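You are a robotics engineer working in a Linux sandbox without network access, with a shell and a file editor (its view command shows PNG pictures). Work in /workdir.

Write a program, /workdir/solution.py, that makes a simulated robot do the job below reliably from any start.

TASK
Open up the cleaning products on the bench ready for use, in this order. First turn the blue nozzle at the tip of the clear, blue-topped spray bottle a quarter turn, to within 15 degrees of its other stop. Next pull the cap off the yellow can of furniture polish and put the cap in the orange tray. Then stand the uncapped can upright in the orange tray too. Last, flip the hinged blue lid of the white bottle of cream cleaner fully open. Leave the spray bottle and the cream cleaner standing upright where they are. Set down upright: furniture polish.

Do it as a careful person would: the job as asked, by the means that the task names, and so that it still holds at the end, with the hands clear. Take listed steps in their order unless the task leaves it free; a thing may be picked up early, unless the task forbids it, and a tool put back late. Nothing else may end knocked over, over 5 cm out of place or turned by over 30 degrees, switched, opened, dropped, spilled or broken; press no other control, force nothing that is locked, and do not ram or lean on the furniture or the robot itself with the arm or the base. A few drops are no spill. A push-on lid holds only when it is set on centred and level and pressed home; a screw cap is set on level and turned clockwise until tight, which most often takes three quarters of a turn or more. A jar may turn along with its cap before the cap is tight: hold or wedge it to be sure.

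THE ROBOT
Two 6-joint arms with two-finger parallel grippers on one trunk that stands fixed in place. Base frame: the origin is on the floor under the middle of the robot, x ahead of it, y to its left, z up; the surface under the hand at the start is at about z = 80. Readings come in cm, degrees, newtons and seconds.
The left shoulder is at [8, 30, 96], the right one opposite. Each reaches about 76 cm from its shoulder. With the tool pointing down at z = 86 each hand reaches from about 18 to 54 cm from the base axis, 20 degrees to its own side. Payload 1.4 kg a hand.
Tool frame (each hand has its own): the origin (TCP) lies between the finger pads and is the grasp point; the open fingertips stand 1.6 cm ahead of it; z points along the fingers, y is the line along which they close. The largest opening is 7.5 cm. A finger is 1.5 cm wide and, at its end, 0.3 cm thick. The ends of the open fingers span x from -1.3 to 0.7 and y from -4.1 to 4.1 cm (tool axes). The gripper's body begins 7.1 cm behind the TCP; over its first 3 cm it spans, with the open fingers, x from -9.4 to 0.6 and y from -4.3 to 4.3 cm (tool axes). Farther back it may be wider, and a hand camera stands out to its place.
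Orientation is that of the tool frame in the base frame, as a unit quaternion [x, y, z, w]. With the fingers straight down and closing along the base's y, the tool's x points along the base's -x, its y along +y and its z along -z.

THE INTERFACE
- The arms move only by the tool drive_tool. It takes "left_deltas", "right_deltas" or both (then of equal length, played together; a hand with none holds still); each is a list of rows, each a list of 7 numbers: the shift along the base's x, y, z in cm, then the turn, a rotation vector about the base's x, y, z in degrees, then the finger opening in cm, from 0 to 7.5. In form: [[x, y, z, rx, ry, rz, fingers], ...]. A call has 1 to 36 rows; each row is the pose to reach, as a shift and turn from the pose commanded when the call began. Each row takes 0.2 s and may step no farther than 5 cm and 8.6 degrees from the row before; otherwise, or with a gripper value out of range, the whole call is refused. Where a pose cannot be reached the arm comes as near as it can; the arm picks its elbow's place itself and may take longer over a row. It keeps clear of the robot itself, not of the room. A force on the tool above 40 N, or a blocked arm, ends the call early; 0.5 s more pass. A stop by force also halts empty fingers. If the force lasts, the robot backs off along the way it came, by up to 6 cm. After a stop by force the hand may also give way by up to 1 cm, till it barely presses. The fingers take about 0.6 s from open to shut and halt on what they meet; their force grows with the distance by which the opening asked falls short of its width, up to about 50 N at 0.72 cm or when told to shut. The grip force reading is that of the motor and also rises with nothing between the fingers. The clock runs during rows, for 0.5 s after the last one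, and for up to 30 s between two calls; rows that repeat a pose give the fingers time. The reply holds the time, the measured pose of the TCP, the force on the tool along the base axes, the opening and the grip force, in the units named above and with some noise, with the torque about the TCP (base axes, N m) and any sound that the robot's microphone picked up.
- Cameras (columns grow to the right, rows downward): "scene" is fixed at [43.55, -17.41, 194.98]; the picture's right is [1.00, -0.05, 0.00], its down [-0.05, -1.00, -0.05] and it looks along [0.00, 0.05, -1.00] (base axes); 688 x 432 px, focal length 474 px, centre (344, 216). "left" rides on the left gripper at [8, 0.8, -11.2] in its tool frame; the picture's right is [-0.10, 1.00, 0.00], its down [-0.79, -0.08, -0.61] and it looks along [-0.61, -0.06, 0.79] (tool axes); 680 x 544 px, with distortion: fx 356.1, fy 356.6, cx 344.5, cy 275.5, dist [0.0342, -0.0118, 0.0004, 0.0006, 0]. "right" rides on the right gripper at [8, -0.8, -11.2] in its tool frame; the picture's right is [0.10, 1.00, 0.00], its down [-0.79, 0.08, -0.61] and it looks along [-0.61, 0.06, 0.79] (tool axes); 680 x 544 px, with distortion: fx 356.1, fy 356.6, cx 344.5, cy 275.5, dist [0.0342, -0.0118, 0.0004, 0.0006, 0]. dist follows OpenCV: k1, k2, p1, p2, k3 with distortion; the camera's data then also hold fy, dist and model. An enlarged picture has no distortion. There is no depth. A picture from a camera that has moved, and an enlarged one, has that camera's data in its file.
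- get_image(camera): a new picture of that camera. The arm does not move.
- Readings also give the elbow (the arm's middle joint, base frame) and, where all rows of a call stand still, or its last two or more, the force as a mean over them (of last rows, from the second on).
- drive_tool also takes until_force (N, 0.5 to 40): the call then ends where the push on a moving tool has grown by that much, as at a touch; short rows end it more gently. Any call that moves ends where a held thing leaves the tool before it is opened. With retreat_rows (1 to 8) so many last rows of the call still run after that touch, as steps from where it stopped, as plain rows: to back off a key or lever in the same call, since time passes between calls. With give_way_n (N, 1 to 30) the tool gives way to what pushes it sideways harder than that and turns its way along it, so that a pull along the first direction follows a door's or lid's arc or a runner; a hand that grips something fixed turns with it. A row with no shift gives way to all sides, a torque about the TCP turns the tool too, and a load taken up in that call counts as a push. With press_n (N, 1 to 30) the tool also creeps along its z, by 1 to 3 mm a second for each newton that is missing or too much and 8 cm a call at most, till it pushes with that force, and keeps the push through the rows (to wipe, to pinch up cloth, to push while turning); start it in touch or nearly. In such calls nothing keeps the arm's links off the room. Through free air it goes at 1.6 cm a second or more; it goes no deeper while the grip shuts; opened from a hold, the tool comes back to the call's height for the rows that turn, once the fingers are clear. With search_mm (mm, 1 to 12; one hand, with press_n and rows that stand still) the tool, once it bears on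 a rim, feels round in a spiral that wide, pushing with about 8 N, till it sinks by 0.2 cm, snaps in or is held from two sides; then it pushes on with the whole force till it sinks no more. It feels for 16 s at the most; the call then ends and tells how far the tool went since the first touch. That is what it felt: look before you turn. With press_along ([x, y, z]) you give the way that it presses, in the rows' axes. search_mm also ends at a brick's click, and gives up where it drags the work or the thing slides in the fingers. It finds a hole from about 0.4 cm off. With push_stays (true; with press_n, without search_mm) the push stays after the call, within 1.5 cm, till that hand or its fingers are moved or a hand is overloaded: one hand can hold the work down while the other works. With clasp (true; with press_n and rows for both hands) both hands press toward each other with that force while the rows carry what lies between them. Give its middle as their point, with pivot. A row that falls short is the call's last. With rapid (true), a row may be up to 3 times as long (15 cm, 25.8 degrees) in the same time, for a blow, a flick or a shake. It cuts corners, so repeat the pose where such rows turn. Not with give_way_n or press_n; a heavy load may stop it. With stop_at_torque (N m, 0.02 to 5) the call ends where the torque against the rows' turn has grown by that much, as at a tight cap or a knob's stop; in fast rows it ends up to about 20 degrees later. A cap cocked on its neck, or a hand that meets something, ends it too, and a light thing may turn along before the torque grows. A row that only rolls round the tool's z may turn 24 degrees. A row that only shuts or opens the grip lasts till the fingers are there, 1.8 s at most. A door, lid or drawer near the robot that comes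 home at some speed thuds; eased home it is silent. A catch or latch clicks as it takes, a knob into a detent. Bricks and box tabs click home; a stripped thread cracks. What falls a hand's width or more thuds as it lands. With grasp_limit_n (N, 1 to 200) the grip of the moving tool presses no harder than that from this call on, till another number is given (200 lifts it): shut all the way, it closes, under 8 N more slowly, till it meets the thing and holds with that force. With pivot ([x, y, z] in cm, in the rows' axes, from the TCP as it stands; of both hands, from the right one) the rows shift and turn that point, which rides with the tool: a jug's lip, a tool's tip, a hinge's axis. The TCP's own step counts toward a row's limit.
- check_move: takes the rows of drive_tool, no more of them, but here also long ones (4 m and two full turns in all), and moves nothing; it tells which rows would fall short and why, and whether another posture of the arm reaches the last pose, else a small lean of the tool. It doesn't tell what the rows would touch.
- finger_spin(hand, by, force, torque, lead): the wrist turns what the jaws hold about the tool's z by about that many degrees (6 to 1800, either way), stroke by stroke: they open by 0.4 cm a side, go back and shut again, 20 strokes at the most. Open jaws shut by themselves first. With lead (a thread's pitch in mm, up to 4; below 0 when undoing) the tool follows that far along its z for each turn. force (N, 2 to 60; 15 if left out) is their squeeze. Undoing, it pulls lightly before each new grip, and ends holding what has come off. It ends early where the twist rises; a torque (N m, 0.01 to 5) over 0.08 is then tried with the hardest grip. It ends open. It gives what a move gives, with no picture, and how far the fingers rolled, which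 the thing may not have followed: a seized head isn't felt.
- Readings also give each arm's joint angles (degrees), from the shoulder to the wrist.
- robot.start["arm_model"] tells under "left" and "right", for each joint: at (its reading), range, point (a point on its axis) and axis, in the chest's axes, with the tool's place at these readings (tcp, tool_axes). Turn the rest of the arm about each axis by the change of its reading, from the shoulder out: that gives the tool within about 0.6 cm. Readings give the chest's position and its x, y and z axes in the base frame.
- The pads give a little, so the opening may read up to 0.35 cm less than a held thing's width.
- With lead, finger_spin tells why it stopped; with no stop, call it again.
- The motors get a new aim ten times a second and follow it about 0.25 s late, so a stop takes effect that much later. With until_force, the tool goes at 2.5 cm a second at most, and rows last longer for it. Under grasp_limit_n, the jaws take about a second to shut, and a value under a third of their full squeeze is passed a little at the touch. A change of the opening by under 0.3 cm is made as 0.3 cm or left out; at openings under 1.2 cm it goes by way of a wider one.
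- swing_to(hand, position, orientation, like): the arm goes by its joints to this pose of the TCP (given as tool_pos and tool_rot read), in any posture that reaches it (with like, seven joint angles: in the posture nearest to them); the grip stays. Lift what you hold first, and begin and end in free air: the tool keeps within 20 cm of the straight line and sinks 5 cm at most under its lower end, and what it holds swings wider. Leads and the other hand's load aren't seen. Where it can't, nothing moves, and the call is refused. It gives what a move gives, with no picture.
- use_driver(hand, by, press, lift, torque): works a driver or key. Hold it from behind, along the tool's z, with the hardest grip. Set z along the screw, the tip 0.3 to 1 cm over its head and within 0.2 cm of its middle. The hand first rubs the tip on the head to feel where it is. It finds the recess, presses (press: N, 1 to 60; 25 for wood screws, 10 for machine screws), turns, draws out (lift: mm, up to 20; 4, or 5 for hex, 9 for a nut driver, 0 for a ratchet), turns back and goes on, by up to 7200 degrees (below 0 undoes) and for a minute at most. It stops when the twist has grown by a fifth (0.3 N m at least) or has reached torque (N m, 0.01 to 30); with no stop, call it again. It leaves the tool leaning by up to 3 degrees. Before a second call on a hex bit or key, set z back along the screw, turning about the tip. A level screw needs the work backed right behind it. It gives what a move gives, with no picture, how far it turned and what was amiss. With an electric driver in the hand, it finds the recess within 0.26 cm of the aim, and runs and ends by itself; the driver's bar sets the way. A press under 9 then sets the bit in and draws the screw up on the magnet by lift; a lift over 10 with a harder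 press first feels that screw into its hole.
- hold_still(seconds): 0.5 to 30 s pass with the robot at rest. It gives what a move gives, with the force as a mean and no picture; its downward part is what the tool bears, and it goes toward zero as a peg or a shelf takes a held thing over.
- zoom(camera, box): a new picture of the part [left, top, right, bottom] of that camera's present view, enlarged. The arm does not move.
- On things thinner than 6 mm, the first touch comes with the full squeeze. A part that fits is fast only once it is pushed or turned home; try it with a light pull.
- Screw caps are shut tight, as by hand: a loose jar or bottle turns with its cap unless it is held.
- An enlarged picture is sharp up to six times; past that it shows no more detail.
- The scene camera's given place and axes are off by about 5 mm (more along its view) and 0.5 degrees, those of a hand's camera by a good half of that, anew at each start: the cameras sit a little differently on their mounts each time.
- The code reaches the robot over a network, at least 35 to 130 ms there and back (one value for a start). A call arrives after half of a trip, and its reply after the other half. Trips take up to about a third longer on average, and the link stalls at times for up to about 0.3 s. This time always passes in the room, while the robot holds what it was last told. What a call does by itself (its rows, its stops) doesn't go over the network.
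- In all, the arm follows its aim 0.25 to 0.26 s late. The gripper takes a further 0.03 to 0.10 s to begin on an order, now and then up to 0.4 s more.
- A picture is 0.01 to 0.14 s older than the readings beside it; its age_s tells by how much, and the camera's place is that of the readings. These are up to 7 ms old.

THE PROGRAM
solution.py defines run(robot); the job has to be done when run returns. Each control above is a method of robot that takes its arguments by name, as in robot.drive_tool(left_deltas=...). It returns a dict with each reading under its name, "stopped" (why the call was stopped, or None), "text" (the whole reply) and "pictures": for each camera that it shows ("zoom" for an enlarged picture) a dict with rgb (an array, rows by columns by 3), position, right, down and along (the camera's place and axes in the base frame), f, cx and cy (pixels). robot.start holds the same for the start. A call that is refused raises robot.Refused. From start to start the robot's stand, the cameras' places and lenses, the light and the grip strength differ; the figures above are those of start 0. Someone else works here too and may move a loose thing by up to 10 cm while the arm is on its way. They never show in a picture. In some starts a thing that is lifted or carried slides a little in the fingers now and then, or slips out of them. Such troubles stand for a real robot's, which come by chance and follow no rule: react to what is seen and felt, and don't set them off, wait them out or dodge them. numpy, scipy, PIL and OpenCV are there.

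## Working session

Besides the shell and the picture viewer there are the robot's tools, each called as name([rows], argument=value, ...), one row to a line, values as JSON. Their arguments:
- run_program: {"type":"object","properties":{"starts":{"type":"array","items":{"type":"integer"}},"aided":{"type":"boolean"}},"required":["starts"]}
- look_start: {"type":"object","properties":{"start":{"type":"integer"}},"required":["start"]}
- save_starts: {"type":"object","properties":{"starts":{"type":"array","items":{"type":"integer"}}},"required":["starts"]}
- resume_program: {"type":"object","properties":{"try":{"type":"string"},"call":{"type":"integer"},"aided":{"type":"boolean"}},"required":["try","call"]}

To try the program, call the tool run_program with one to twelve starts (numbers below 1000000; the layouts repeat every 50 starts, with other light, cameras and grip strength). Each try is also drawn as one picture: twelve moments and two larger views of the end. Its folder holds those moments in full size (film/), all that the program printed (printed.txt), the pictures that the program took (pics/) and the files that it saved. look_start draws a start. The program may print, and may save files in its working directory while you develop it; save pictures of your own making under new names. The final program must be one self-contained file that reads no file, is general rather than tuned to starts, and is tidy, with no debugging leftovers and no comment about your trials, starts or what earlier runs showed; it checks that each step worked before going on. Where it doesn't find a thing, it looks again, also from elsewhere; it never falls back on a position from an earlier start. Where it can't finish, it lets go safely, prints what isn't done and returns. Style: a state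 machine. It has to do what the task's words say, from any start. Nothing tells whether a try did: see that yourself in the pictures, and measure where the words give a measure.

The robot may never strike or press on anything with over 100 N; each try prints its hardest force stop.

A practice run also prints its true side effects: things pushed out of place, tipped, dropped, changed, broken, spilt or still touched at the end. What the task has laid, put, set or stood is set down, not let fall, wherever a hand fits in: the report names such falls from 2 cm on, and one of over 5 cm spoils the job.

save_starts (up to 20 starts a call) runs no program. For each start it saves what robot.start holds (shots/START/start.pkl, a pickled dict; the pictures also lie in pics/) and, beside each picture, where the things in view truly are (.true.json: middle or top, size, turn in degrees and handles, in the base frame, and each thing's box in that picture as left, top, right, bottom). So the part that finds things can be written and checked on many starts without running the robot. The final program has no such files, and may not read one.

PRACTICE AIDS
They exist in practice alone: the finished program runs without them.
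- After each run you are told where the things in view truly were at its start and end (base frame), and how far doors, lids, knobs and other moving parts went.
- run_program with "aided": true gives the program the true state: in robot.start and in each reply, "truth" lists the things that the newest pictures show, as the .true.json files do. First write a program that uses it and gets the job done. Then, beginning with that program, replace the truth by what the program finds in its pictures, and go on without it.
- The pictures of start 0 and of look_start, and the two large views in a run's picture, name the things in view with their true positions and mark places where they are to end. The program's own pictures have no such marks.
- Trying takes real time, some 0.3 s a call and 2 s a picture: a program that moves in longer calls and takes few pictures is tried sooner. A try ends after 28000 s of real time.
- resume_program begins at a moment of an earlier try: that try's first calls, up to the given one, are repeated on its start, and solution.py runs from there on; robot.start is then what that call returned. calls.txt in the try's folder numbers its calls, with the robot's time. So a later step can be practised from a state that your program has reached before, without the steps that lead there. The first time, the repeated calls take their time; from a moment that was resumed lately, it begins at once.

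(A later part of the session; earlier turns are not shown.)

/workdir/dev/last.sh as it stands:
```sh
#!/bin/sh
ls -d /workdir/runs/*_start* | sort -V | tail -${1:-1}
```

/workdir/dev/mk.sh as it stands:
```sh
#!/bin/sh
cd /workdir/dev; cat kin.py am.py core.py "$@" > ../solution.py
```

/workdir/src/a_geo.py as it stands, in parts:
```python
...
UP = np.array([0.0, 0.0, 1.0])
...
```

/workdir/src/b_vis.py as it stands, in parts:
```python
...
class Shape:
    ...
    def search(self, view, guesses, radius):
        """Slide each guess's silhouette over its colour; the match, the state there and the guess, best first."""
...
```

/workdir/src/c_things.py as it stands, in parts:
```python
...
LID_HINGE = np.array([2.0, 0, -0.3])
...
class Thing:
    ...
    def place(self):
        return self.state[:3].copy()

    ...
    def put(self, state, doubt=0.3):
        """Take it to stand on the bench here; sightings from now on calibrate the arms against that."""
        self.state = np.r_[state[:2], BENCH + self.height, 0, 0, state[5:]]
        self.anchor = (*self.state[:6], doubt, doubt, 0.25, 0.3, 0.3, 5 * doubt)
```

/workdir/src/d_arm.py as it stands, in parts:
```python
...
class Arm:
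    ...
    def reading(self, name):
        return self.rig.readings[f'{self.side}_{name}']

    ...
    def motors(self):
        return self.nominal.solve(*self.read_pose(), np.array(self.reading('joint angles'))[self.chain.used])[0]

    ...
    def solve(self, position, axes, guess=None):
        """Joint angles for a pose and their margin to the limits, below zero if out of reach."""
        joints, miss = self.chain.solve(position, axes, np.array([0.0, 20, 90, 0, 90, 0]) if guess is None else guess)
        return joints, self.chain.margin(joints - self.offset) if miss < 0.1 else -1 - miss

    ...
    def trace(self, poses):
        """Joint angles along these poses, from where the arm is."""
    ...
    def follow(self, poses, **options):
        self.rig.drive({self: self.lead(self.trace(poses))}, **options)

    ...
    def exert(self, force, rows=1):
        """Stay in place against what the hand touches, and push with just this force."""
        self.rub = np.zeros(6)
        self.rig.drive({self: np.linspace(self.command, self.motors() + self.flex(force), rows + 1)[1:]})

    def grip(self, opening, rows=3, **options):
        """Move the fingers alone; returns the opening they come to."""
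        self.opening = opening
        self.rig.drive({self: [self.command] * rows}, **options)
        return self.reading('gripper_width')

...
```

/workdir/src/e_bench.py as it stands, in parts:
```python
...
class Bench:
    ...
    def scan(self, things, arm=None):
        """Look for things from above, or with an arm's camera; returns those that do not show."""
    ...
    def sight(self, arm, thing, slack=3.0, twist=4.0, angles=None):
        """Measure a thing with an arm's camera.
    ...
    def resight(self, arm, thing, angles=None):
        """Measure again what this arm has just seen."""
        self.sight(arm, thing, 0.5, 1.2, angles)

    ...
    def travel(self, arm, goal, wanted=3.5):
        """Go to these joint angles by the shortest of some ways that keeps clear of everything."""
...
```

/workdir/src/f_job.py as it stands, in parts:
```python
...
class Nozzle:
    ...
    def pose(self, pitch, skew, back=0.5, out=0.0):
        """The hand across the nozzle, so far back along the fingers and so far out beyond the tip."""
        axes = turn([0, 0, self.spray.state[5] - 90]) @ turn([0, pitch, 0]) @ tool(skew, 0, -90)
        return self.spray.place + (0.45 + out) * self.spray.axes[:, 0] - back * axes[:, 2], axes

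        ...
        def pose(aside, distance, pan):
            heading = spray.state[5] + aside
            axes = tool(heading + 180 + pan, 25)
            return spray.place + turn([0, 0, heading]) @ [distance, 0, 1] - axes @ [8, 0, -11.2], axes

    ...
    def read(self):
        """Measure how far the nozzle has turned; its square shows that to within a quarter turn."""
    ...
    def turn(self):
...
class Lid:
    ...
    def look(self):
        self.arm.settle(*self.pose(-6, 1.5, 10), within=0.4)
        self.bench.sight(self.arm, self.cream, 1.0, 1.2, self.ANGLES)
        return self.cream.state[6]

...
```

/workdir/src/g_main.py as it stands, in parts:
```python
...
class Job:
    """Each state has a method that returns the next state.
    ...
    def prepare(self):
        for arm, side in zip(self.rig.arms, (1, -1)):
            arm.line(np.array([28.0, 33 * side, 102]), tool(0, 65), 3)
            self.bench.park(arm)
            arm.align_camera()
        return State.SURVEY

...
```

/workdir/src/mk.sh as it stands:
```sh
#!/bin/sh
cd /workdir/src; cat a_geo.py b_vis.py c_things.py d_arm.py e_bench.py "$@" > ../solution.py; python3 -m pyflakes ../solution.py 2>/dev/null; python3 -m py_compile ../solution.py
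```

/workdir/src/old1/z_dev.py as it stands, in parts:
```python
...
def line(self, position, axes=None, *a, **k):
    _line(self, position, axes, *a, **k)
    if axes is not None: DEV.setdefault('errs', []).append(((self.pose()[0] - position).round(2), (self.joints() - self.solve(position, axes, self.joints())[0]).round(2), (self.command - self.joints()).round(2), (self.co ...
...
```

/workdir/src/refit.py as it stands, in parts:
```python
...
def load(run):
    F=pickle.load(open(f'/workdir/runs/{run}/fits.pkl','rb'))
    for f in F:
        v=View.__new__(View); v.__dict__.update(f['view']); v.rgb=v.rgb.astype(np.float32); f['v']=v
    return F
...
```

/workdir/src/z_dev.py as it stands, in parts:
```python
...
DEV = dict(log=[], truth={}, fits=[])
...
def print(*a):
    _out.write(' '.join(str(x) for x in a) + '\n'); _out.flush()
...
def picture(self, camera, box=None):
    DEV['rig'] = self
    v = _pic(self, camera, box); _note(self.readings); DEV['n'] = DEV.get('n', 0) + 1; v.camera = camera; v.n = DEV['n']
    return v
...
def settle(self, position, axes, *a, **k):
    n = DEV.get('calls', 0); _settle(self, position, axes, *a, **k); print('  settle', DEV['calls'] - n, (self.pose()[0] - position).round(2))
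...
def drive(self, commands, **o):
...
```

View /workdir/runs/046_start531/film.png

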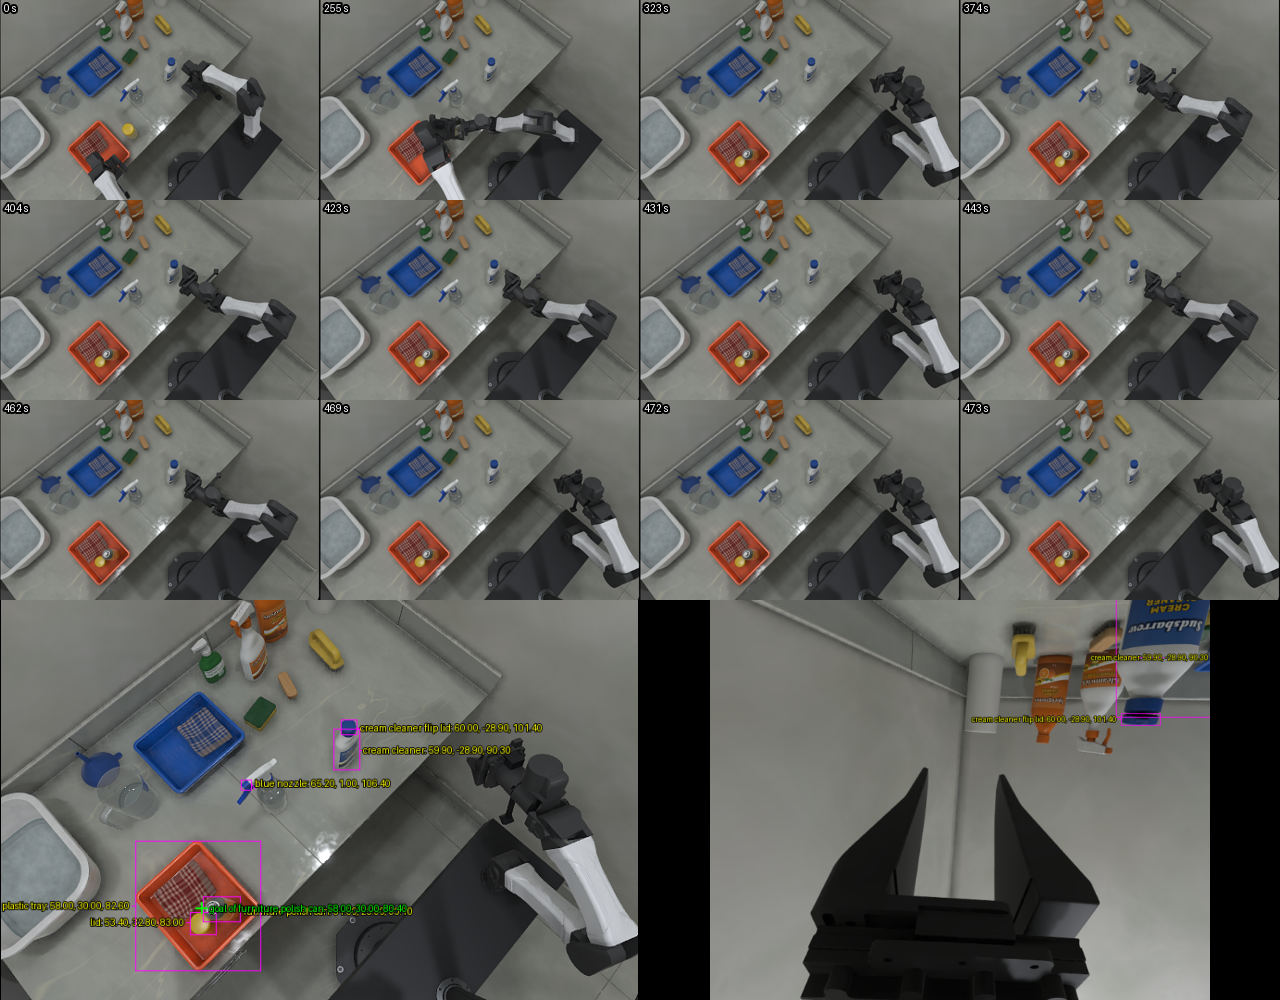

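```bash
cd /workdir; ls; ls dev; d=runs/046_start531; grep -n "rapid" $d/calls.txt | cut -c1-250; tail -5 $d/calls.txt | cut -c1-250; cat src/x4.py src/x6.py | head -80
```

```text
__pycache__
dev
mont.py
pics
runs
shots
solution.py
src
start0
tab.py
am.py
brief.py
bundle.py
core.py
dims.py
e1.py
e2.py
e3.py
e4.py
e5.py
e6.py
e7.py
first.py
fit.py
fric.py
kin.py
last.sh
loc.py
mk.sh
nozzles.pkl
obs.pkl
off.py
ov.py
pulls.py
reach.py
reach2.py
sheet.py
show.sh
strokes.py
tips.py
vis.py
449 472.3 s get_image
450 472.4 s get_image
451 472.4 s get_image
452 472.5 s get_image
453 472.6 s get_image
def lid_pose(cream, x, z, pitch=0.0, opening=4.0):
    axes = tool(cream.state[5], pitch, -90)
    return cream.place + turn([0, 0, cream.state[5]]) @ [x, 0, z] - axes @ [0, opening / 2, 1.6], axes

def run(robot):
    j = Job(robot); DEV['rig'] = j.rig; b = j.bench; arm = j.right; cream = b.cream
    j.prepare(); j.survey(); DEV['show'] = 'flip cream'
    arm.grip(4.0, rows=1)
    b.travel(arm, arm.solve(*lid_pose(cream, -13, -0.9))[0])
    b.sight(arm, cream)
    for x in (-8, -4):
        arm.settle(*lid_pose(cream, x, -0.9), within=0.3); b.sight(arm, cream, again=True)
    arm.settle(*lid_pose(cream, -2.7, -0.95), step=1)
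    arm.line(*lid_pose(cream, -1.65, -0.95), step=0.4); watch(arm, cream)
    print('err', (arm.pose()[0] - lid_pose(cream, -1.65, -0.95)[0]).round(2))
    arm.line(*lid_pose(cream, -1.65, -0.3), step=0.3); watch(arm, cream)
    print('err', (arm.pose()[0] - lid_pose(cream, -1.65, -0.3)[0]).round(2))
    hooked = arm.trace([lid_pose(cream, -1.65, -0.2)])[0] - arm.offset; give = arm.flex(UP); z0 = arm.pose()[0]
    print('lead/N', (arm.nominal.pose(hooked + give)[0] - arm.nominal.pose(hooked)[0]).round(2))
    j.rig.drive({arm: [hooked + give * f for f in (1, 2, 3, 3.5)]}); print((arm.pose()[0] - z0).round(2)); watch(arm, cream)
    j.rig.drive({arm: [hooked + give * f for f in (8, 8, 8)]}, rapid=True); print((arm.pose()[0] - z0).round(2)); watch(arm, cream); tr()
    arm.rub = np.zeros(6)
    p, a = arm.pose(); arm.line(p - 5 * a[:, 2]); arm.grip(0.0, rows=1)
    arm.settle(*lid_pose(cream, -5, 2.5, 30, 0), within=0.3); watch(arm, cream)
    j.rig.picture('scene', j.rig.picture('scene').box(cream.place[None], 6))
    def arc(angle, radius=3.0, lift=0.8):
        p = LID_HINGE + turn([0, angle, 0]) @ [-radius, 0, -lift]
        return lid_pose(cream, p[0], p[2], 30, 0)
    arm.line(*arc(60), step=1)
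    for a0 in (60, 90, 120, 140, 150, 160):
        a1 = a0 + (30 if a0 < 120 else 20 if a0 < 140 else 10)
        arm.follow([arc(a) for a in np.linspace(a0, a1, 5)[1:]]); print(a1, (arm.pose()[0] - arc(a1)[0]).round(2)); watch(arm, cream)
    arm.line(*arc(110), step=0.5)
    arm.line(*lid_pose(cream, -5, 2.5, 30, 0)); watch(arm, cream)
    arm.line(*lid_pose(cream, -3, 5, 20, 0)); watch(arm, cream)
    b.park(arm)
    j.rig.picture('scene', j.rig.picture('scene').box(cream.place[None], 6)); tr()
def run(robot):
    j = Job(robot); DEV['rig'] = j.rig
    j.prepare(); arm = j.right; D = Arm.DRAG.copy(); rng = np.random.default_rng(1)
    res = {}
    def variant(name, position, axes):
        k = dict(A=1, B=.5, C=0, D=.5, E=0, F=1)[name]
        arm.DRAG = D * .8; arm.line(position, axes, 1); errs = [arm.pose()[0] - position]
        arm.DRAG = D * k
        for i in range(4):
            if name in 'ABC': arm.line(position, axes, 1)
            else:
                q = arm.joints(); S = np.array([.3, .1, .15, 1, 1, 0.01]); J = arm.chain.jacobian(q)[:3] * S
                dq = S * (J.T @ np.linalg.solve(J @ J.T + np.eye(3) * 0.02 ** 2, position - arm.pose()[0]))
                j.rig.drive({arm: arm.lead([q + dq])})
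            errs.append(arm.pose()[0] - position)
        res.setdefault(name, []).append(errs)
    for P, A in (([52, -18, 115], tool(20, 35, -80)), ([45, -42, 108], tool(0, 0, -90))):
        arm.line(np.array(P, float), A)
        for rep in range(5):
            for name in 'ABCDEF':
                p = P + rng.uniform(-1.5, 1.5, 3)
                arm.DRAG = D * .8; arm.line(p - 3.5 * A[:, 2], A)
                variant(name, p, A)
    for name, e in res.items():
        n = np.linalg.norm(e, axis=2)
        print(name, 'rms', np.sqrt((n ** 2).mean(0)).round(2), 'max', n.max(0).round(2), 'best-so-far mean', np.minimum.accumulate(n, 1).mean(0).round(2), 'axes', np.sqrt((np.array(e)[:, 2:] ** 2).mean((0, 1))).round(2))
```

```bash
cd /workdir; grep -l "Could not flip\|lid stands\|lid does not" runs/0[2-4]*/out.txt | while read f; do echo $f $(grep -c "STATE LID" $f) $(grep "lid stands\|lid does not" $f | cut -c45-90 | tr '\n' ' '); done; echo; for f in runs/04[14]*/out.txt; do echo -n "$(echo $f | cut -d/ -f2 | cut -c10-) "; awk '/STATE LID/{p=1} p' $f | grep "look\|T flip" | sed 's/flip=[^ ]* [^ ]* [^/]*//; s/   T //' | tr '\n' ' ' | cut -c1-200; echo; done
```

```text
runs/027_start1/out.txt 2
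runs/027_start27/out.txt 4
runs/027_start4/out.txt 2
runs/027_start9/out.txt 2
runs/036_start316/out.txt 2 the lid stands at 3 degrees.
runs/041_start606/out.txt 2 the lid stands at 4 degrees.
runs/041_start642/out.txt 2 the lid stands at 4 degrees.
runs/044_start1313/out.txt 2 the lid stands at 3 degrees.
runs/046_start531/out.txt 6 the lid stands at 3 degrees. the lid stands at 3 degrees. the lid stands at 12 degrees.

606   look 3.6 /-0.0 cream=[61.3, -39.0, 90.3]/0   look 74.6 /76.9 cream=[60.6, -39.0, 90.3]/0   look 149.8 /150.0 

612   look 87.5 /90.4   look 150.0 /150.0 

618   look 87.0 /89.1 cream=[61.8, -34.0, 90.3]/0   look 150.1 /150.0 

624   look 86.9 /91.1 cream=[55.8, -34.0, 90.3]/0   look 150.0 /150.0 

630   look 79.4 /81.8 cream=[61.8, -39.0, 90.3]/0   look 149.8 /150.0 

636   look 81.3 /83.9 cream=[56.8, -34.0, 90.3]/0   look 149.8 /150.0 

642   look 3.6 /-0.0 cream=[61.4, -34.0, 90.3]/0   look 86.2 /89.8 cream=[61.2, -34.0, 90.3]/0   look 149.9 /150.0 

649   look 93.6 /97.6 cream=[50.9, -29.0, 90.3]/0   look 150.2 /150.0 

657   look 100.4 /103.7 cream=[51.6, -34.0, 90.3]/0   look 150.0 /150.0 

664   look 79.5 /81.7 cream=[51.6, -29.0, 90.3]/0   look 149.0 /148.9 

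677   look 79.8 /82.8 cream=[61.8, -29.0, 90.3]/0   look 150.1 /150.0 

683   look 94.0 /98.8 cream=[56.1, -34.0, 90.3]/0   look 150.1 /150.0 

1101   look 87.6 /91.0 cream=[61.8, -39.0, 90.3]/0   look 149.9 /150.0 

1207   look 81.6 /83.0 cream=[51.7, -34.0, 90.3]/0   look 150.0 /150.0 

1313   look 3.5 /-0.0 cream=[61.4, -34.0, 90.3]/0   look 81.0 /84.9 cream=[61.3, -34.0, 90.3]/0   look 150.0 /150.0 

1419   look 83.6 /85.8 cream=[51.0, -29.0, 90.3]/0   look 150.2 /150.0 

1525   look 102.2 /106.7 cream=[56.2, -39.0, 90.3]/0   look 150.0 /150.0 

1631   look 69.8 /71.1 cream=[61.9, -29.0, 90.3]/0   look 150.1 /150.0 

1737   look 84.2 /85.3 cream=[51.8, -34.0, 90.3]/0   look 149.3 /149.4 

1843   look 93.7 /98.4 cream=[56.0, -34.0, 90.3]/0   look 150.0 /150.0 

1949   look 86.0 /88.7 cream=[51.8, -29.0, 90.3]/0   look 150.2 /150.0 

2054   look 106.6 /107.0 cream=[56.2, -34.0, 90.3]/0   look 150.3 /150.0 

2160   look 81.5 /84.7 cream=[56.8, -39.0, 90.3]/0   look 150.0 /150.0 

2266   look 85.2 /89.0 cream=[61.6, -39.0, 90.3]/0   look 149.9 /150.0 
```

```bash
cd /workdir; python3 dev/sheet.py 2>&1 | head -5; cat dev/sheet.py; python3 - <<'E'
import json,glob
t=json.load(open(glob.glob('/workdir/shots/0/pics/*scene*.true.json')[0])) if glob.glob('/workdir/shots/0/pics/*scene*.true.json') else None
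T=t if isinstance(t,list) else t.get('things',t)
for x in T:
    if 'cream' in x['name']: print(x)
E
```

```text
Traceback (most recent call last):
  File "/workdir/dev/sheet.py", line 3, in <module>
    out,cols,w=sys.argv[1],int(sys.argv[2]),int(sys.argv[3])
               ~~~~~~~~^^^
IndexError: list index out of range
import sys,cv2,glob,numpy as np
# usage: sheet.py out cols width files...
out,cols,w=sys.argv[1],int(sys.argv[2]),int(sys.argv[3])
ims=[]
for f in sys.argv[4:]:
    im=cv2.imread(f); im=cv2.resize(im,(w,int(w*im.shape[0]/im.shape[1])),interpolation=cv2.INTER_AREA)
    cv2.putText(im,'/'.join(f.split('/')[-3::2])[:-4],(3,14),0,.45,(0,255,255),1); ims.append(im)
H=max(i.shape[0] for i in ims)
ims=[cv2.copyMakeBorder(i,0,H-i.shape[0],0,0,0) for i in ims]
while len(ims)%cols: ims.append(ims[0]*0)
cv2.imwrite(out,np.vstack([np.hstack(ims[i:i+cols]) for i in range(0,len(ims),cols)]))
{'name': 'cream cleaner flip lid', 'centre': [57.0, -39.0, 101.0], 'handles': [[54.8, -39.0, 100.7]], 'moves': 'turns', 'axis': [0.0, 1.0, 0.0], 'pivot': [59.0, -39.0, 100.7], 'now': -0.0, 'shut_open': [0.0, 150.0], 'box': [404, 335, 427, 357]}
{'name': 'cream cleaner', 'centre': [57.0, -39.0, 90.3], 'size': [8.0, 4.6, 20.5], 'yaw': -90.0, 'tilt': 0, 'foot_top_z': [80.0, 100.5], 'box': [393, 309, 423, 358]}
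```

```bash
cd /workdir/src; cat > z_lid1.py <<'E'

# dev only: lid experiments
def TT():
    DEV['rig'].picture('scene'); T = DEV['truth']
    c, l = T['cream cleaner'], T['cream cleaner flip lid']
    return np.array(c['centre']), c['tilt'], np.array(l['handles'][0]), l['now']
def experiment(robot):
    j = Job(robot); DEV['rig'] = j.rig; j.prepare(); j.bench.scan(j.bench.things)
    L, b, arm = j.lid, j.bench, j.rig.right
    arm.grip(4.0, rows=1)
    b.travel(arm, arm.solve(*L.pose(-13, -0.9, 16))[0]); b.sight(arm, L.cream)
    for x, pitch in ((-8, 8), (-4, 0)):
        arm.settle(*L.pose(x, -0.9, pitch), within=0.3); b.resight(arm, L.cream)
    arm.settle(*L.pose(-2.7, -0.95), step=1)
    c0, _, h0, _ = TT()
    def tip():
        p, a = arm.pose(); return p + a @ [0, 2, 1.6] - L.cream.place
    def show(tag):
        c, t, h, n = TT(); print('X', tag, 'tip', tip().round(2), 'bottle', (c - c0).round(1), t, 'lip', (h - h0).round(1), n, 'F', arm.reading('contact_force'), 'q', arm.motors().round(1))
    arm.line(*L.pose(-1.7, -0.95), step=0.4); show('in')
    hooked, flex = arm.trace([L.pose(-1.7, -0.2)])[0] - arm.offset, arm.flex(UP)
    print('X lead/N', (arm.nominal.pose(hooked + flex)[0] - arm.nominal.pose(hooked)[0]).round(2), flex.round(2))
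    for force in (0, 1, 2, 2.5, 3, 3.5, 4, 4.5, 5, 5.5, 6, 6.5, 7):
        arm.rig.drive({arm: [hooked + flex * force]}); show(force)
        if TT()[3] > 10 or TT()[1] > 5: break
    for force in (4, 2, 0, -2): arm.rig.drive({arm: [hooked + flex * force]})
    show('end')
def run(robot):
    try: experiment(robot)
    except Exception:
        import traceback; print(traceback.format_exc())
E
./mk.sh f_job.py g_main.py z_dev.py z_lid1.py
```

```text
(no output)
```

run_program(starts=[531,606,612], aided=true)

```text
start 531: the program ran to its end; ended at 45 s after 74 calls; force stops 0; side effects: cream cleaner is still touched; picture: runs/047_start531/film.png
truly, at the start (base frame, cm): blue nozzle middle [65.0, 0.4, 106.4], turned to 0.0 degrees (shut 0.0, open 90.0); furniture polish can middle [52.0, 11.0, 89.7], turned -90.0 degrees; tray top [58.0, 30.0, 80.4], turned 0.0 degrees; cream cleaner flip lid middle [62.0, -29.0, 101.0], turned to -0.0 degrees (shut 0.0, open 150.0); plastic tray middle [58.0, 30.0, 82.6], turned 0.0 degrees; cream cleaner middle [62.0, -29.0, 90.3], turned -90.0 degrees; lid middle [52.0, 11.0, 99.0], turned -90.0 degrees; checked cloth middle [63.4, 31.0, 80.7], its own corners [[69.6, 37.7, 80.9], [69.2, 38.0, 81.0], [69.4, 36.2, 81.3], [68.9, 36.1, 81.3]], 26% lying open; blue-topped spray bottle middle [65.0, -5.0, 90.7], turned -90.0 degrees; top drawer middle [69.0, 47.0, 68.6], slid to 0.0 (shut 0.0, open 47.5); spray head middle [65.0, -4.8, 94.1], turned -90.0 degrees; blue trigger middle [65.0, 0.5, 102.8], turned to -0.0 degrees (shut 0.0, open 30.0)
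truly, at the end (base frame, cm): blue nozzle middle [65.0, 0.4, 106.4], turned to 0.0 degrees (shut 0.0, open 90.0); furniture polish can middle [52.0, 11.0, 89.7], turned -90.0 degrees; tray top [58.0, 30.0, 80.4], turned 0.0 degrees; cream cleaner flip lid middle [62.4, -29.0, 101.1], turned to -0.0 degrees (shut 0.0, open 150.0); cream cleaner middle [62.2, -29.0, 90.3], turned -90.0 degrees; spray head middle [65.0, -4.8, 94.1], turned -90.0 degrees; blue-topped spray bottle middle [65.0, -5.0, 90.7], turned -90.0 degrees; blue trigger middle [65.0, 0.5, 102.8], turned to -0.0 degrees (shut 0.0, open 30.0); sponge middle [89.0, -21.0, 81.6]; nail brush middle [90.0, -34.0, 81.7], turned -20.0 degrees; lid middle [52.0, 11.0, 99.0], turned -90.0 degrees; kitchen cleaner trigger middle [101.7, -28.6, 102.5], turned to -0.0 degrees (shut 0.0, open 20.0); plastic tray middle [58.0, 30.0, 82.6], turned 0.0 degrees; scrubbing brush middle [90.7, -51.9, 84.2], turned -10.0 degrees
truly, parts that move: blue nozzle turns from 0 (shut) to 90 (open) degrees: 0 at the start, 0 to 0 on the way, 0 at the end; cream cleaner flip lid turns from 0 (shut) to 150 (open) degrees: -0 at the start, -0 to 0.7 on the way, -0 at the end; top drawer slides from 0 (shut) to 475 (open) mm: 0 at the start, 0 to 0 on the way, 0 at the end; blue trigger turns from 0 (shut) to 30 (open) degrees: -0 at the start, -0 to -0 on the way, -0 at the end; kitchen cleaner trigger turns from 0 (shut) to 20 (open) degrees: -0 at the start, -0 to -0 on the way, -0 at the end

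start 606: the program ran to its end; ended at 49 s after 77 calls; force stops 0; side effects: cream cleaner is still touched; picture: runs/047_start606/film.png
truly, at the start (base frame, cm): blue nozzle middle [65.0, -9.6, 106.4], turned to 0.0 degrees (shut 0.0, open 90.0); furniture polish can middle [52.0, 1.0, 89.7], turned -90.0 degrees; tray top [58.0, 20.0, 80.4], turned 0.0 degrees; cream cleaner flip lid middle [62.0, -39.0, 101.0], turned to -0.0 degrees (shut 0.0, open 150.0); plastic tray middle [58.0, 20.0, 82.6], turned 0.0 degrees; cream cleaner middle [62.0, -39.0, 90.3], turned -90.0 degrees; checked cloth middle [63.4, 21.0, 80.7], its own corners [[69.6, 27.7, 80.9], [69.2, 28.0, 81.0], [69.4, 26.2, 81.3], [68.9, 26.1, 81.3]], 26% lying open; blue-topped spray bottle middle [65.0, -15.0, 90.7], turned -90.0 degrees; lid middle [52.0, 1.0, 99.0], turned -90.0 degrees; spray head middle [65.0, -14.8, 94.1], turned -90.0 degrees; blue trigger middle [65.0, -9.5, 102.8], turned to -0.0 degrees (shut 0.0, open 30.0); top drawer middle [69.0, 37.0, 68.6], slid to 0.0 (shut 0.0, open 47.5); second drawer middle [69.0, 37.0, 56.4], slid to 0.0 (shut 0.0, open 47.5)
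truly, at the end (base frame, cm): blue nozzle middle [65.0, -9.6, 106.4], turned to 0.0 degrees (shut 0.0, open 90.0); furniture polish can middle [52.0, 1.0, 89.7], turned -90.0 degrees; tray top [58.0, 20.0, 80.4], turned 0.0 degrees; cream cleaner flip lid middle [62.3, -39.0, 101.1], turned to -0.0 degrees (shut 0.0, open 150.0); cream cleaner middle [62.1, -39.0, 90.3], turned -90.0 degrees; spray head middle [65.0, -14.8, 94.1], turned -90.0 degrees; blue-topped spray bottle middle [65.0, -15.0, 90.7], turned -90.0 degrees; blue trigger middle [65.0, -9.5, 102.8], turned to -0.0 degrees (shut 0.0, open 30.0); sponge middle [89.0, -31.0, 81.6]; nail brush middle [90.0, -44.0, 81.7], turned -20.0 degrees; lid middle [52.0, 1.0, 99.0], turned -90.0 degrees; kitchen cleaner trigger middle [101.7, -38.6, 102.5], turned to -0.0 degrees (shut 0.0, open 20.0); scrubbing brush middle [90.7, -61.9, 84.2], turned -10.0 degrees
truly, parts that move: blue nozzle turns from 0 (shut) to 90 (open) degrees: 0 at the start, 0 to 0 on the way, 0 at the end; cream cleaner flip lid turns from 0 (shut) to 150 (open) degrees: -0 at the start, -0 to 0.7 on the way, -0 at the end; blue trigger turns from 0 (shut) to 30 (open) degrees: -0 at the start, -0 to -0 on the way, -0 at the end; top drawer slides from 0 (shut) to 475 (open) mm: 0 at the start, 0 to 0 on the way, 0 at the end; second drawer slides from 0 (shut) to 475 (open) mm: 0 at the start, 0 to 0 on the way, 0 at the end; kitchen cleaner trigger turns from 0 (shut) to 20 (open) degrees: -0 at the start, -0 to -0 on the way, -0 at the end

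start 612: the program ran to its end; ended at 46 s after 80 calls; force stops 0; side effects: cream cleaner is still touched; picture: runs/047_start612/film.png
truly, at the start (base frame, cm): blue nozzle middle [55.0, -4.6, 106.4], turned to 0.0 degrees (shut 0.0, open 90.0); furniture polish can middle [42.0, 6.0, 89.7], turned -90.0 degrees; tray top [48.0, 25.0, 80.4], turned 0.0 degrees; cream cleaner flip lid middle [52.0, -34.0, 101.0], turned to -0.0 degrees (shut 0.0, open 150.0); plastic tray middle [48.0, 25.0, 82.6], turned 0.0 degrees; cream cleaner middle [52.0, -34.0, 90.3], turned -90.0 degrees; checked cloth middle [53.4, 26.0, 80.7], its own corners [[59.6, 32.7, 80.9], [59.2, 33.0, 81.0], [59.4, 31.2, 81.3], [58.9, 31.1, 81.3]], 26% lying open; blue-topped spray bottle middle [55.0, -10.0, 90.7], turned -90.0 degrees; lid middle [42.0, 6.0, 99.0], turned -90.0 degrees; spray head middle [55.0, -9.8, 94.1], turned -90.0 degrees; blue trigger middle [55.0, -4.5, 102.8], turned to -0.0 degrees (shut 0.0, open 30.0); sponge middle [79.0, -26.0, 81.6]; measuring jug middle [82.5, 20.0, 87.2], turned 110.0 degrees
truly, at the end (base frame, cm): blue nozzle middle [55.0, -4.6, 106.4], turned to 0.0 degrees (shut 0.0, open 90.0); furniture polish can middle [42.0, 6.0, 89.7], turned -90.0 degrees; tray top [48.0, 25.0, 80.4], turned 0.0 degrees; cream cleaner flip lid middle [52.2, -34.0, 101.1], turned to -0.0 degrees (shut 0.0, open 150.0); cream cleaner middle [52.0, -34.0, 90.3], turned -90.0 degrees; spray head middle [55.0, -9.8, 94.1], turned -90.0 degrees; blue-topped spray bottle middle [55.0, -10.0, 90.7], turned -90.0 degrees; blue trigger middle [55.0, -4.5, 102.8], turned to -0.0 degrees (shut 0.0, open 30.0); nail brush middle [80.0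, -39.0, 81.7], turned -20.0 degrees; sponge middle [79.0, -26.0, 81.6]; plastic tray middle [48.0, 25.0, 82.6], turned 0.0 degrees; lid middle [42.0, 6.0, 99.0], turned -90.0 degrees; kitchen cleaner trigger middle [91.7, -33.6, 102.5], turned to -0.0 degrees (shut 0.0, open 20.0); checked cloth middle [53.4, 26.0, 80.7], its own corners [[59.6, 32.7, 80.9], [59.2, 33.0, 81.0], [59.4, 31.2, 81.3], [58.9, 31.1, 81.3]], 26% lying open
truly, parts that move: blue nozzle turns from 0 (shut) to 90 (open) degrees: 0 at the start, 0 to 0 on the way, 0 at the end; cream cleaner flip lid turns from 0 (shut) to 150 (open) degrees: -0 at the start, -0 to 0.7 on the way, -0 at the end; blue trigger turns from 0 (shut) to 30 (open) degrees: -0 at the start, -0 to -0 on the way, -0 at the end; kitchen cleaner trigger turns from 0 (shut) to 20 (open) degrees: -0 at the start, -0 to -0 on the way, -0 at the end
```

```bash
cd /workdir; for d in $(dev/last.sh 3); do echo $d; grep "^X\|SAID\|Error\|STOP" $d/out.txt | cut -c1-170; done
```

```text
/workdir/runs/047_start531
X in tip [-1.57  0.13 -0.68] bottle [0.3 0.  0. ] 1 lip [0.5 0.  0.1] -0.0 F [-2.5, 0.1, -2.3] q [  9.8  19.5 130.6 -64.  100.8 -91.8]
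X lead/N [-0.02 -0.    1.05] [ 0.   -0.35 -0.29 -1.31 -0.   -0.25]
X 0 tip [-1.7   0.23 -0.69] bottle [0.2 0.  0. ] 1 lip [ 0.4 -0.1  0.1] -0.0 F [0.6, -0.2, -0.9] q [ 10.1  18.7 130.5 -62.2 101.2 -91.8]
X 1 tip [-1.65  0.14 -0.48] bottle [0.2 0.  0. ] 1 lip [0.4 0.  0.1] -0.0 F [1.1, -0.1, -3.7] q [  9.9  18.7 130.5 -62.6 101.  -91.9]
X 2 tip [-1.66  0.09 -0.32] bottle [0.2 0.  0. ] 1 lip [0.4 0.  0.1] 0.2 F [-0.7, 0.8, -5.2] q [  9.8  18.5 130.5 -62.5 100.8 -91.8]
X 2.5 tip [-1.66  0.08 -0.28] bottle [0.2 0.  0. ] 1 lip [0.4 0.  0.1] 0.3 F [1.4, 1.3, -4.9] q [  9.7  18.4 130.5 -62.4 100.8 -91.8]
X 3 tip [-1.66  0.06 -0.27] bottle [0.2 0.  0. ] 1 lip [0.4 0.  0.1] 0.3 F [-0.9, 0.9, -1.8] q [  9.7  18.5 130.5 -62.6 100.8 -91.8]
X 3.5 tip [-1.65  0.06 -0.22] bottle [0.2 0.  0. ] 1 lip [0.4 0.  0.1] 0.4 F [1.0, 0.7, -2.6] q [  9.7  18.4 130.4 -62.4 100.8 -91.8]
X 4 tip [-1.63  0.06 -0.18] bottle [0.2 0.  0. ] 1 lip [0.4 0.  0.1] 0.5 F [0.2, 0.6, -4.2] q [  9.7  18.4 130.4 -62.6 100.8 -91.9]
X 4.5 tip [-1.62  0.06 -0.1 ] bottle [0.2 0.  0. ] 1 lip [0.5 0.  0.1] 0.5 F [2.7, 1.0, -6.1] q [  9.7  18.3 130.4 -62.5 100.7 -91.9]
X 5 tip [-1.65  0.1  -0.08] bottle [0.2 0.  0. ] 1 lip [ 0.4 -0.1  0.1] 0.6 F [1.3, 0.5, -7.1] q [  9.9  18.3 130.4 -62.5 101.1 -91.8]
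X 5.5 tip [-1.62  0.17 -0.07] bottle [0.2 0.  0. ] 1 lip [0.5 0.  0.1] 0.7 F [0.0, 0.1, -4.6] q [  9.9  18.4 130.3 -62.7 100.9 -92. ]
  STOPPED stopped in row 1 (right hand): the arm was blocked (hand on something outside); the commanded pose is now the measured one
/workdir/runs/047_start606
X in tip [-1.67  0.04 -0.78] bottle [0.2 0.  0. ] 1 lip [0.4 0.  0.1] -0.0 F [-4.4, -0.1, 0.7] q [ -7.2  20.5 130.6 -64.2  83.  -89.5]
X lead/N [-0.01  0.    1.15] [ 0.   -0.36 -0.3  -1.4  -0.   -0.25]
X 0 tip [-1.76  0.02 -0.85] bottle [0.2 0.  0. ] 1 lip [0.3 0.  0. ] -0.0 F [-0.1, -0.7, -3.1] q [ -7.3  19.8 130.5 -62.6  82.9 -89.6]
X 1 tip [-1.76  0.02 -0.53] bottle [0.2 0.  0. ] 1 lip [0.3 0.  0. ] -0.0 F [0.7, -0.2, -3.8] q [ -7.2  19.4 130.4 -62.3  83.1 -89.5]
X 2 tip [-1.74  0.03 -0.21] bottle [0.2 0.  0. ] 1 lip [0.3 0.  0.1] 0.3 F [-0.9, 0.9, -4.2] q [ -7.2  19.4 130.4 -62.9  83.  -89.5]
X 2.5 tip [-1.73  0.02 -0.21] bottle [0.2 0.  0. ] 1 lip [0.4 0.  0.1] 0.3 F [-0.4, -0.2, -1.9] q [ -7.2  19.3 130.4 -62.7  83.  -89.5]
X 3 tip [-1.73  0.01 -0.18] bottle [0.2 0.  0. ] 1 lip [0.4 0.  0.1] 0.3 F [-1.2, 0.1, -2.4] q [ -7.3  19.3 130.4 -62.8  83.  -89.5]
X 3.5 tip [-1.69 -0.02 -0.13] bottle [0.2 0.  0. ] 1 lip [0.4 0.  0.1] 0.4 F [0.0, 0.1, -3.9] q [ -7.2  19.4 130.2 -62.7  83.1 -89.7]
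X 4 tip [-1.69  0.01 -0.12] bottle [0.2 0.  0. ] 1 lip [0.4 0.  0.1] 0.4 F [-0.5, -0.3, -3.4] q [ -7.2  19.3 130.2 -62.7  83.  -89.6]
X 4.5 tip [-1.67 -0.02 -0.08] bottle [0.2 0.  0. ] 1 lip [0.4 0.  0.1] 0.5 F [-0.7, 0.1, -4.1] q [ -7.3  19.4 130.2 -62.8  83.  -89.7]
X 5 tip [-1.72 -0.04 -0.04] bottle [0.2 0.  0. ] 1 lip [0.4 0.  0.1] 0.6 F [-0.3, 0.0, -5.0] q [ -7.3  19.2 130.3 -62.7  82.9 -89.7]
X 5.5 tip [-1.68  0.02  0.03] bottle [0.2 0.  0. ] 1 lip [ 0.4 -0.1  0.1] 0.6 F [-2.0, -0.7, -4.8] q [ -7.1  19.3 130.2 -62.8  83.4 -89.7]
X 6 tip [-1.67  0.02  0.05] bottle [0.2 0.  0. ] 1 lip [0.4 0.  0.1] 0.7 F [-0.4, -0.3, -5.5] q [ -7.2  19.2 130.1 -62.6  83.1 -89.8]
  STOPPED stopped in row 1 (right hand): the arm was blocked (hand on something outside); the commanded pose is now the measured one
/workdir/runs/047_start612
X in tip [-1.79  0.06 -0.74] bottle [0.1 0.  0. ] 1 lip [0.2 0.  0. ] -0.0 F [-4.5, -0.2, 1.7] q [  1.3   0.9 155.5 -69.4  92.  -91.6]
X lead/N [0.   0.   0.98] [ 0.   -0.28 -0.28 -1.37 -0.   -0.25]
X 0 tip [-1.8  -0.   -0.68] bottle [0.1 0.  0. ] 1 lip [0.2 0.  0. ] -0.0 F [-0.5, -0.2, -6.4] q [  1.1  -0.2 155.1 -67.1  91.9 -91.7]
X 1 tip [-1.78  0.05 -0.36] bottle [0.1 0.  0. ] 1 lip [0.2 0.  0. ] -0.0 F [0.0, 0.1, -4.5] q [  1.3  -0.5 155.  -67.1  92.  -91.7]
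X 2 tip [-1.79  0.03 -0.28] bottle [0.1 0.  0. ] 1 lip [0.2 0.  0. ] 0.2 F [-4.1, 0.0, -0.5] q [  1.2  -0.5 155.1 -67.5  91.9 -91.7]
X 2.5 tip [-1.8   0.02 -0.23] bottle [0.1 0.  0. ] 1 lip [0.2 0.  0. ] 0.3 F [-0.4, -0.1, -6.1] q [  1.2  -0.8 155.  -67.   91.9 -91.6]
X 3 tip [-1.78 -0.02 -0.2 ] bottle [0.1 0.  0. ] 1 lip [0.2 0.  0. ] 0.3 F [-0.6, 0.0, -3.8] q [  1.1  -0.8 154.9 -66.9  91.8 -91.8]
X 3.5 tip [-1.77  0.01 -0.17] bottle [0.1 0.  0. ] 1 lip [0.2 0.  0.1] 0.4 F [-2.7, 0.6, -3.7] q [  1.2  -0.8 154.9 -67.1  91.9 -91.7]
X 4 tip [-1.75 -0.   -0.15] bottle [0.1 0.  0. ] 1 lip [0.2 0.  0.1] 0.4 F [-1.1, 0.3, -3.5] q [  1.1  -0.8 154.8 -67.   91.8 -91.7]
X 4.5 tip [-1.76  0.03 -0.1 ] bottle [0.1 0.  0. ] 1 lip [0.3 0.  0.1] 0.6 F [0.3, -0.2, -4.9] q [  1.2  -0.9 154.8 -66.8  91.9 -91.7]
X 5 tip [-1.75  0.02 -0.07] bottle [0.1 0.  0. ] 1 lip [0.3 0.  0.1] 0.6 F [0.3, -0.5, -5.6] q [  1.1  -0.9 154.8 -67.   91.7 -91.7]
X 5.5 tip [-1.76  0.05 -0.05] bottle [0.1 0.  0. ] 1 lip [0.3 0.  0.1] 0.7 F [-0.1, -0.7, -5.4] q [  1.4  -0.9 154.8 -66.9  92.2 -91.8]
X 6 tip [-1.72 -0.01 -0.01] bottle [0.1 0.  0. ] 1 lip [0.3 0.  0.1] 0.7 F [1.1, 0.1, -7.7] q [  1.2  -0.9 154.7 -66.9  91.9 -91.7]
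  STOPPED stopped in row 1 (right hand): the arm was blocked (hand on something outside); the commanded pose is now the measured one
```

```bash
cd /workdir/src; cat > z_lid2.py <<'E'

# dev only: lid experiments
import os, re
SEED = int(re.search(r'start(\d+)', os.getcwd())[1])
def TT():
    DEV['rig'].picture('scene'); T = DEV['truth']
    c, l = T['cream cleaner'], T['cream cleaner flip lid']
    return np.array(c['centre']), c['tilt'], np.array(l['handles'][0]), l['now']
def shut(L):
    arm = L.arm; arm.grip(0.0, rows=1)
    def outside(angle, off=0.95, r=3.3):
        x, _, z = LID_HINGE + turn([0, angle, 0]) @ [-r, 0, off]
        return L.pose(x, z, np.interp(angle, (60, 120), (25, 50)))
    a = TT()[3]
    arm.line(*L.pose(-4, 7, 30)); arm.line(*L.pose(*(LID_HINGE + turn([0, min(a + 20, 165), 0]) @ [-5.8, 0, 1])[::2], 40))
    arm.follow([outside(t) for t in np.arange(min(a + 20, 165), 5, -8)])
    arm.line(*L.pose(-0.7, 0.6, 30), step=0.5)
    q, flex = arm.motors(), arm.flex(-UP)
    for f in (3, 5.5, 9, 12):
        try: arm.rig.drive({arm: [q + flex * f] * 2}, rapid=True)
        except Trouble: pass
        if abs(TT()[3]) < 0.6: break
    arm.exert(np.zeros(3), 2); arm.line(arm.pose()[0] + [0, 0, 2]); arm.line(arm.pose()[0] + [-8, 0, 1])
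    return TT()[3]
VARIANTS = dict(A=((0, 1, 2, 3, 3.5), (8, 8, 8)), B=((0, 1, 2, 3, 3.5), (14, 8, 8)), C=((0, 2, 4, 5), (17, 9, 9)), D=((), (12, 8, 8)), E=((0, 1, 2), (14, 14, 14)))
def experiment(robot):
    j = Job(robot); DEV['rig'] = j.rig; j.prepare(); j.bench.scan(j.bench.things)
    L, b, arm = j.lid, j.bench, j.rig.right
    arm.grip(4.0, rows=1)
    b.travel(arm, arm.solve(*L.pose(-13, -0.9, 16))[0])
    for name in 'BCDEBCDEA':
        arm.grip(4.0, rows=1); arm.line(*L.pose(-12, -0.9, 16)); L.cream.state[6] = 0; L.cream.put(L.cream.state, 1.0); b.sight(arm, L.cream)
        for x, pitch in ((-8, 8), (-4, 0)):
            arm.settle(*L.pose(x, -0.9, pitch), within=0.3); b.resight(arm, L.cream)
        arm.settle(*L.pose(-2.7, -0.95), step=1)
        c0, _, h0, _ = TT()
        arm.line(*L.pose(-1.7, -0.95), step=0.4)
        hooked, flex = arm.trace([L.pose(-1.7, -0.2)])[0] - arm.offset, arm.flex(UP)
        slow, fast = VARIANTS[name]; p0 = arm.pose()[0]; note = ''
        try:
            if slow: arm.rig.drive({arm: [hooked + flex * f for f in slow]})
            arm.rig.drive({arm: [hooked + flex * f for f in fast]}, rapid=True)
        except Trouble as t: note = str(t)[:70]
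        rise = arm.pose()[0] - p0; arm.rub = np.zeros(6); c, t, h, n = TT()
        arm.line(arm.pose()[0] - 5 * arm.pose()[1][:, 2]); robot.hold_still(seconds=1.5); c2, t2, _, n2 = TT()
        print('X', name, 'x', c0[0], 'lid', n2, 'shift', (c2 - c0)[:2].round(1), 'tilt', t, 'rise', rise[::2].round(1), note)
        if t2 > 5: return
        if n2 > 1:
            left = shut(L)
            if left > 1: print('X not shut', left); return
def run(robot):
    try: experiment(robot)
    except Exception:
        import traceback; print(traceback.format_exc())
E
./mk.sh f_job.py g_main.py z_dev.py z_lid2.py
```

```text
(no output)
```

run_program(starts=[531,649], aided=true)

```text
start 531: the program ran to its end; ended at 126 s after 123 calls; force stops 0; side effects: none; picture: runs/048_start531/film.png
truly, at the start (base frame, cm): blue nozzle middle [65.0, 0.4, 106.4], turned to 0.0 degrees (shut 0.0, open 90.0); furniture polish can middle [52.0, 11.0, 89.7], turned -90.0 degrees; tray top [58.0, 30.0, 80.4], turned 0.0 degrees; cream cleaner flip lid middle [62.0, -29.0, 101.0], turned to -0.0 degrees (shut 0.0, open 150.0); plastic tray middle [58.0, 30.0, 82.6], turned 0.0 degrees; cream cleaner middle [62.0, -29.0, 90.3], turned -90.0 degrees; lid middle [52.0, 11.0, 99.0], turned -90.0 degrees; checked cloth middle [63.4, 31.0, 80.7], its own corners [[69.6, 37.7, 80.9], [69.2, 38.0, 81.0], [69.4, 36.2, 81.3], [68.9, 36.1, 81.3]], 26% lying open; blue-topped spray bottle middle [65.0, -5.0, 90.7], turned -90.0 degrees; top drawer middle [69.0, 47.0, 68.6], slid to 0.0 (shut 0.0, open 47.5); spray head middle [65.0, -4.8, 94.1], turned -90.0 degrees; blue trigger middle [65.0, 0.5, 102.8], turned to -0.0 degrees (shut 0.0, open 30.0)
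truly, at the end (base frame, cm): blue nozzle middle [65.0, 0.4, 106.4], turned to 0.0 degrees (shut 0.0, open 90.0); furniture polish can middle [52.0, 11.0, 89.7], turned -90.0 degrees; tray top [58.0, 30.0, 80.4], turned 0.0 degrees; cream cleaner flip lid middle [60.0, -29.0, 101.9], turned to 24.0 degrees (shut 0.0, open 150.0); cream cleaner middle [60.0, -29.0, 90.3], turned -90.0 degrees; spray head middle [65.0, -4.8, 94.1], turned -90.0 degrees; blue trigger middle [65.0, 0.5, 102.8], turned to -0.0 degrees (shut 0.0, open 30.0); blue-topped spray bottle middle [65.0, -5.0, 90.7], turned -90.0 degrees; plastic tray middle [58.0, 30.0, 82.6], turned 0.0 degrees; lid middle [52.0, 11.0, 99.0], turned -90.0 degrees
truly, parts that move: blue nozzle turns from 0 (shut) to 90 (open) degrees: 0 at the start, 0 to 0 on the way, 0 at the end; cream cleaner flip lid turns from 0 (shut) to 150 (open) degrees: -0 at the start, -0 to 108.2 on the way, 24 at the end; top drawer slides from 0 (shut) to 475 (open) mm: 0 at the start, 0 to 0 on the way, 0 at the end; blue trigger turns from 0 (shut) to 30 (open) degrees: -0 at the start, -0 to -0 on the way, -0 at the end; kitchen cleaner trigger turns from 0 (shut) to 20 (open) degrees: -0 at the start, -0 to -0 on the way, -0 at the end

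start 649: the program ran to its end; ended at 263 s after 240 calls; force stops 0; side effects: cream cleaner was pushed out of place; picture: runs/048_start649/film.png
truly, at the start (base frame, cm): blue nozzle middle [55.0, 0.4, 106.4], turned to 0.0 degrees (shut 0.0, open 90.0); furniture polish can middle [42.0, 11.0, 89.7], turned -90.0 degrees; tray top [48.0, 30.0, 80.4], turned 0.0 degrees; cream cleaner flip lid middle [52.0, -29.0, 101.0], turned to -0.0 degrees (shut 0.0, open 150.0); plastic tray middle [48.0, 30.0, 82.6], turned 0.0 degrees; checked cloth middle [53.4, 31.0, 80.7], its own corners [[59.6, 37.7, 80.9], [59.2, 38.0, 81.0], [59.4, 36.2, 81.3], [58.9, 36.1, 81.3]], 26% lying open; cream cleaner middle [52.0, -29.0, 90.3], turned -90.0 degrees; lid middle [42.0, 11.0, 99.0], turned -90.0 degrees; blue-topped spray bottle middle [55.0, -5.0, 90.7], turned -90.0 degrees; blue trigger middle [55.0, 0.5, 102.8], turned to -0.0 degrees (shut 0.0, open 30.0); spray head middle [55.0, -4.8, 94.1], turned -90.0 degrees; measuring jug middle [82.5, 25.0, 87.2], turned 110.0 degrees
truly, at the end (base frame, cm): blue nozzle middle [55.0, 0.4, 106.4], turned to 0.0 degrees (shut 0.0, open 90.0); furniture polish can middle [42.0, 11.0, 89.7], turned -90.0 degrees; tray top [48.0, 30.0, 80.4], turned 0.0 degrees; cream cleaner flip lid middle [46.4, -29.1, 101.0], turned to -0.0 degrees (shut 0.0, open 150.0); cream cleaner middle [46.5, -29.1, 90.3], turned -91.0 degrees; spray head middle [55.0, -4.8, 94.1], turned -90.0 degrees; blue trigger middle [55.0, 0.5, 102.8], turned to -0.0 degrees (shut 0.0, open 30.0); blue-topped spray bottle middle [55.0, -5.0, 90.7], turned -90.0 degrees; plastic tray middle [48.0, 30.0, 82.6], turned 0.0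 degrees; lid middle [42.0, 11.0, 99.0], turned -90.0 degrees; checked cloth middle [53.4, 31.0, 80.7], its own corners [[59.6, 37.7, 80.9], [59.2, 38.0, 81.0], [59.4, 36.2, 81.3], [58.9, 36.1, 81.3]], 26% lying open
truly, parts that move: blue nozzle turns from 0 (shut) to 90 (open) degrees: 0 at the start, 0 to 0 on the way, 0 at the end; cream cleaner flip lid turns from 0 (shut) to 150 (open) degrees: -0 at the start, -0 to 145 on the way, -0 at the end; blue trigger turns from 0 (shut) to 30 (open) degrees: -0 at the start, -0 to -0 on the way, -0 at the end; soap dispenser pump slides from 0 (shut) to 13 (open) mm: -0 at the start, -0 to -0 on the way, -0 at the end
```

```bash
cd /workdir; for d in $(dev/last.sh 2); do echo $d; grep "^X\|Error\|Trouble" $d/out.txt | cut -c1-170; done; grep "SAID" $d/out.txt | head -4 | cut -c1-200
```

```text
/workdir/runs/048_start531
X B x 62.0 lid 108.2 shift [-0.1  0. ] tilt 1 rise [-0.7  9.7] 
X C x 61.9 lid 89.9 shift [-0.2  0. ] tilt 0 rise [-0.7 10.5] 
X D x 61.7 lid 96.2 shift [0. 0.] tilt 1 rise [-0.5  8.9] 
    raise Trouble(f'the {self.side} arm does not reach that far')
<run_path>.Trouble: the right arm does not reach that far
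/workdir/runs/048_start649
X B x 52.0 lid 133.7 shift [-0.1  0. ] tilt 1 rise [-0.6  8.9] 
X C x 51.9 lid 136.3 shift [-1.5 -0.1] tilt 1 rise [-0.7  9.5] 
X D x 50.2 lid -0.0 shift [0. 0.] tilt 2 rise [-0.5  8.7] 
X E x 50.2 lid 123.9 shift [-0.2  0. ] tilt 1 rise [-1.6 12.9] 
X B x 50.0 lid 130.2 shift [-0.2  0. ] tilt 1 rise [-0.4  8.6] 
X C x 49.8 lid 107.7 shift [-0.3  0. ] tilt 1 rise [-0.7  9.5] 
X D x 49.5 lid 102.9 shift [0. 0.] tilt 0 rise [-0.3  8. ] 
X E x 49.5 lid -0.0 shift [-1.6  0. ] tilt 2 rise [-1.4 12.8] 
X A x 47.7 lid -0.0 shift [-0.8  0. ] tilt 1 rise [-0.5  7.3] 
  SAID ['heard: click']
  SAID ['heard: click']
  SAID ['heard: click']
  SAID ['heard: click']
```

```bash
cd /workdir/src; python3 - <<'E'
s=open('z_lid1.py').read()
i=s.index("    for force in (0, 1, 2, 2.5"); j=s.index("def run")
s=s[:i]+'''    arm.rig.drive({arm: [hooked + flex * f for f in (0, 1, 2, 3, 4, 5)]}); show(5)
    for force in (4, 5, 6, 7, 8, 9):
        r = robot.drive_tool(right_deltas=[[0, 0, 0, 0, 0, 0, 4.0]] * 4, press_n=force, press_along=[0, 0, 1], push_stays=True); arm.rig.readings = r
        print('X', r['stopped'], [l for l in r['text'].split('\\n') if 'press' in l or 'heard' in l]); show(force)
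        arm.look(L.cream.place[None], 3)
        if TT()[3] > 10 or TT()[1] > 5 or tip()[2] > 2: break
'''+s[j:]
open('z_lid3.py','w').write(s)
E
./mk.sh f_job.py g_main.py z_dev.py z_lid3.py
```

```text
(no output)
```

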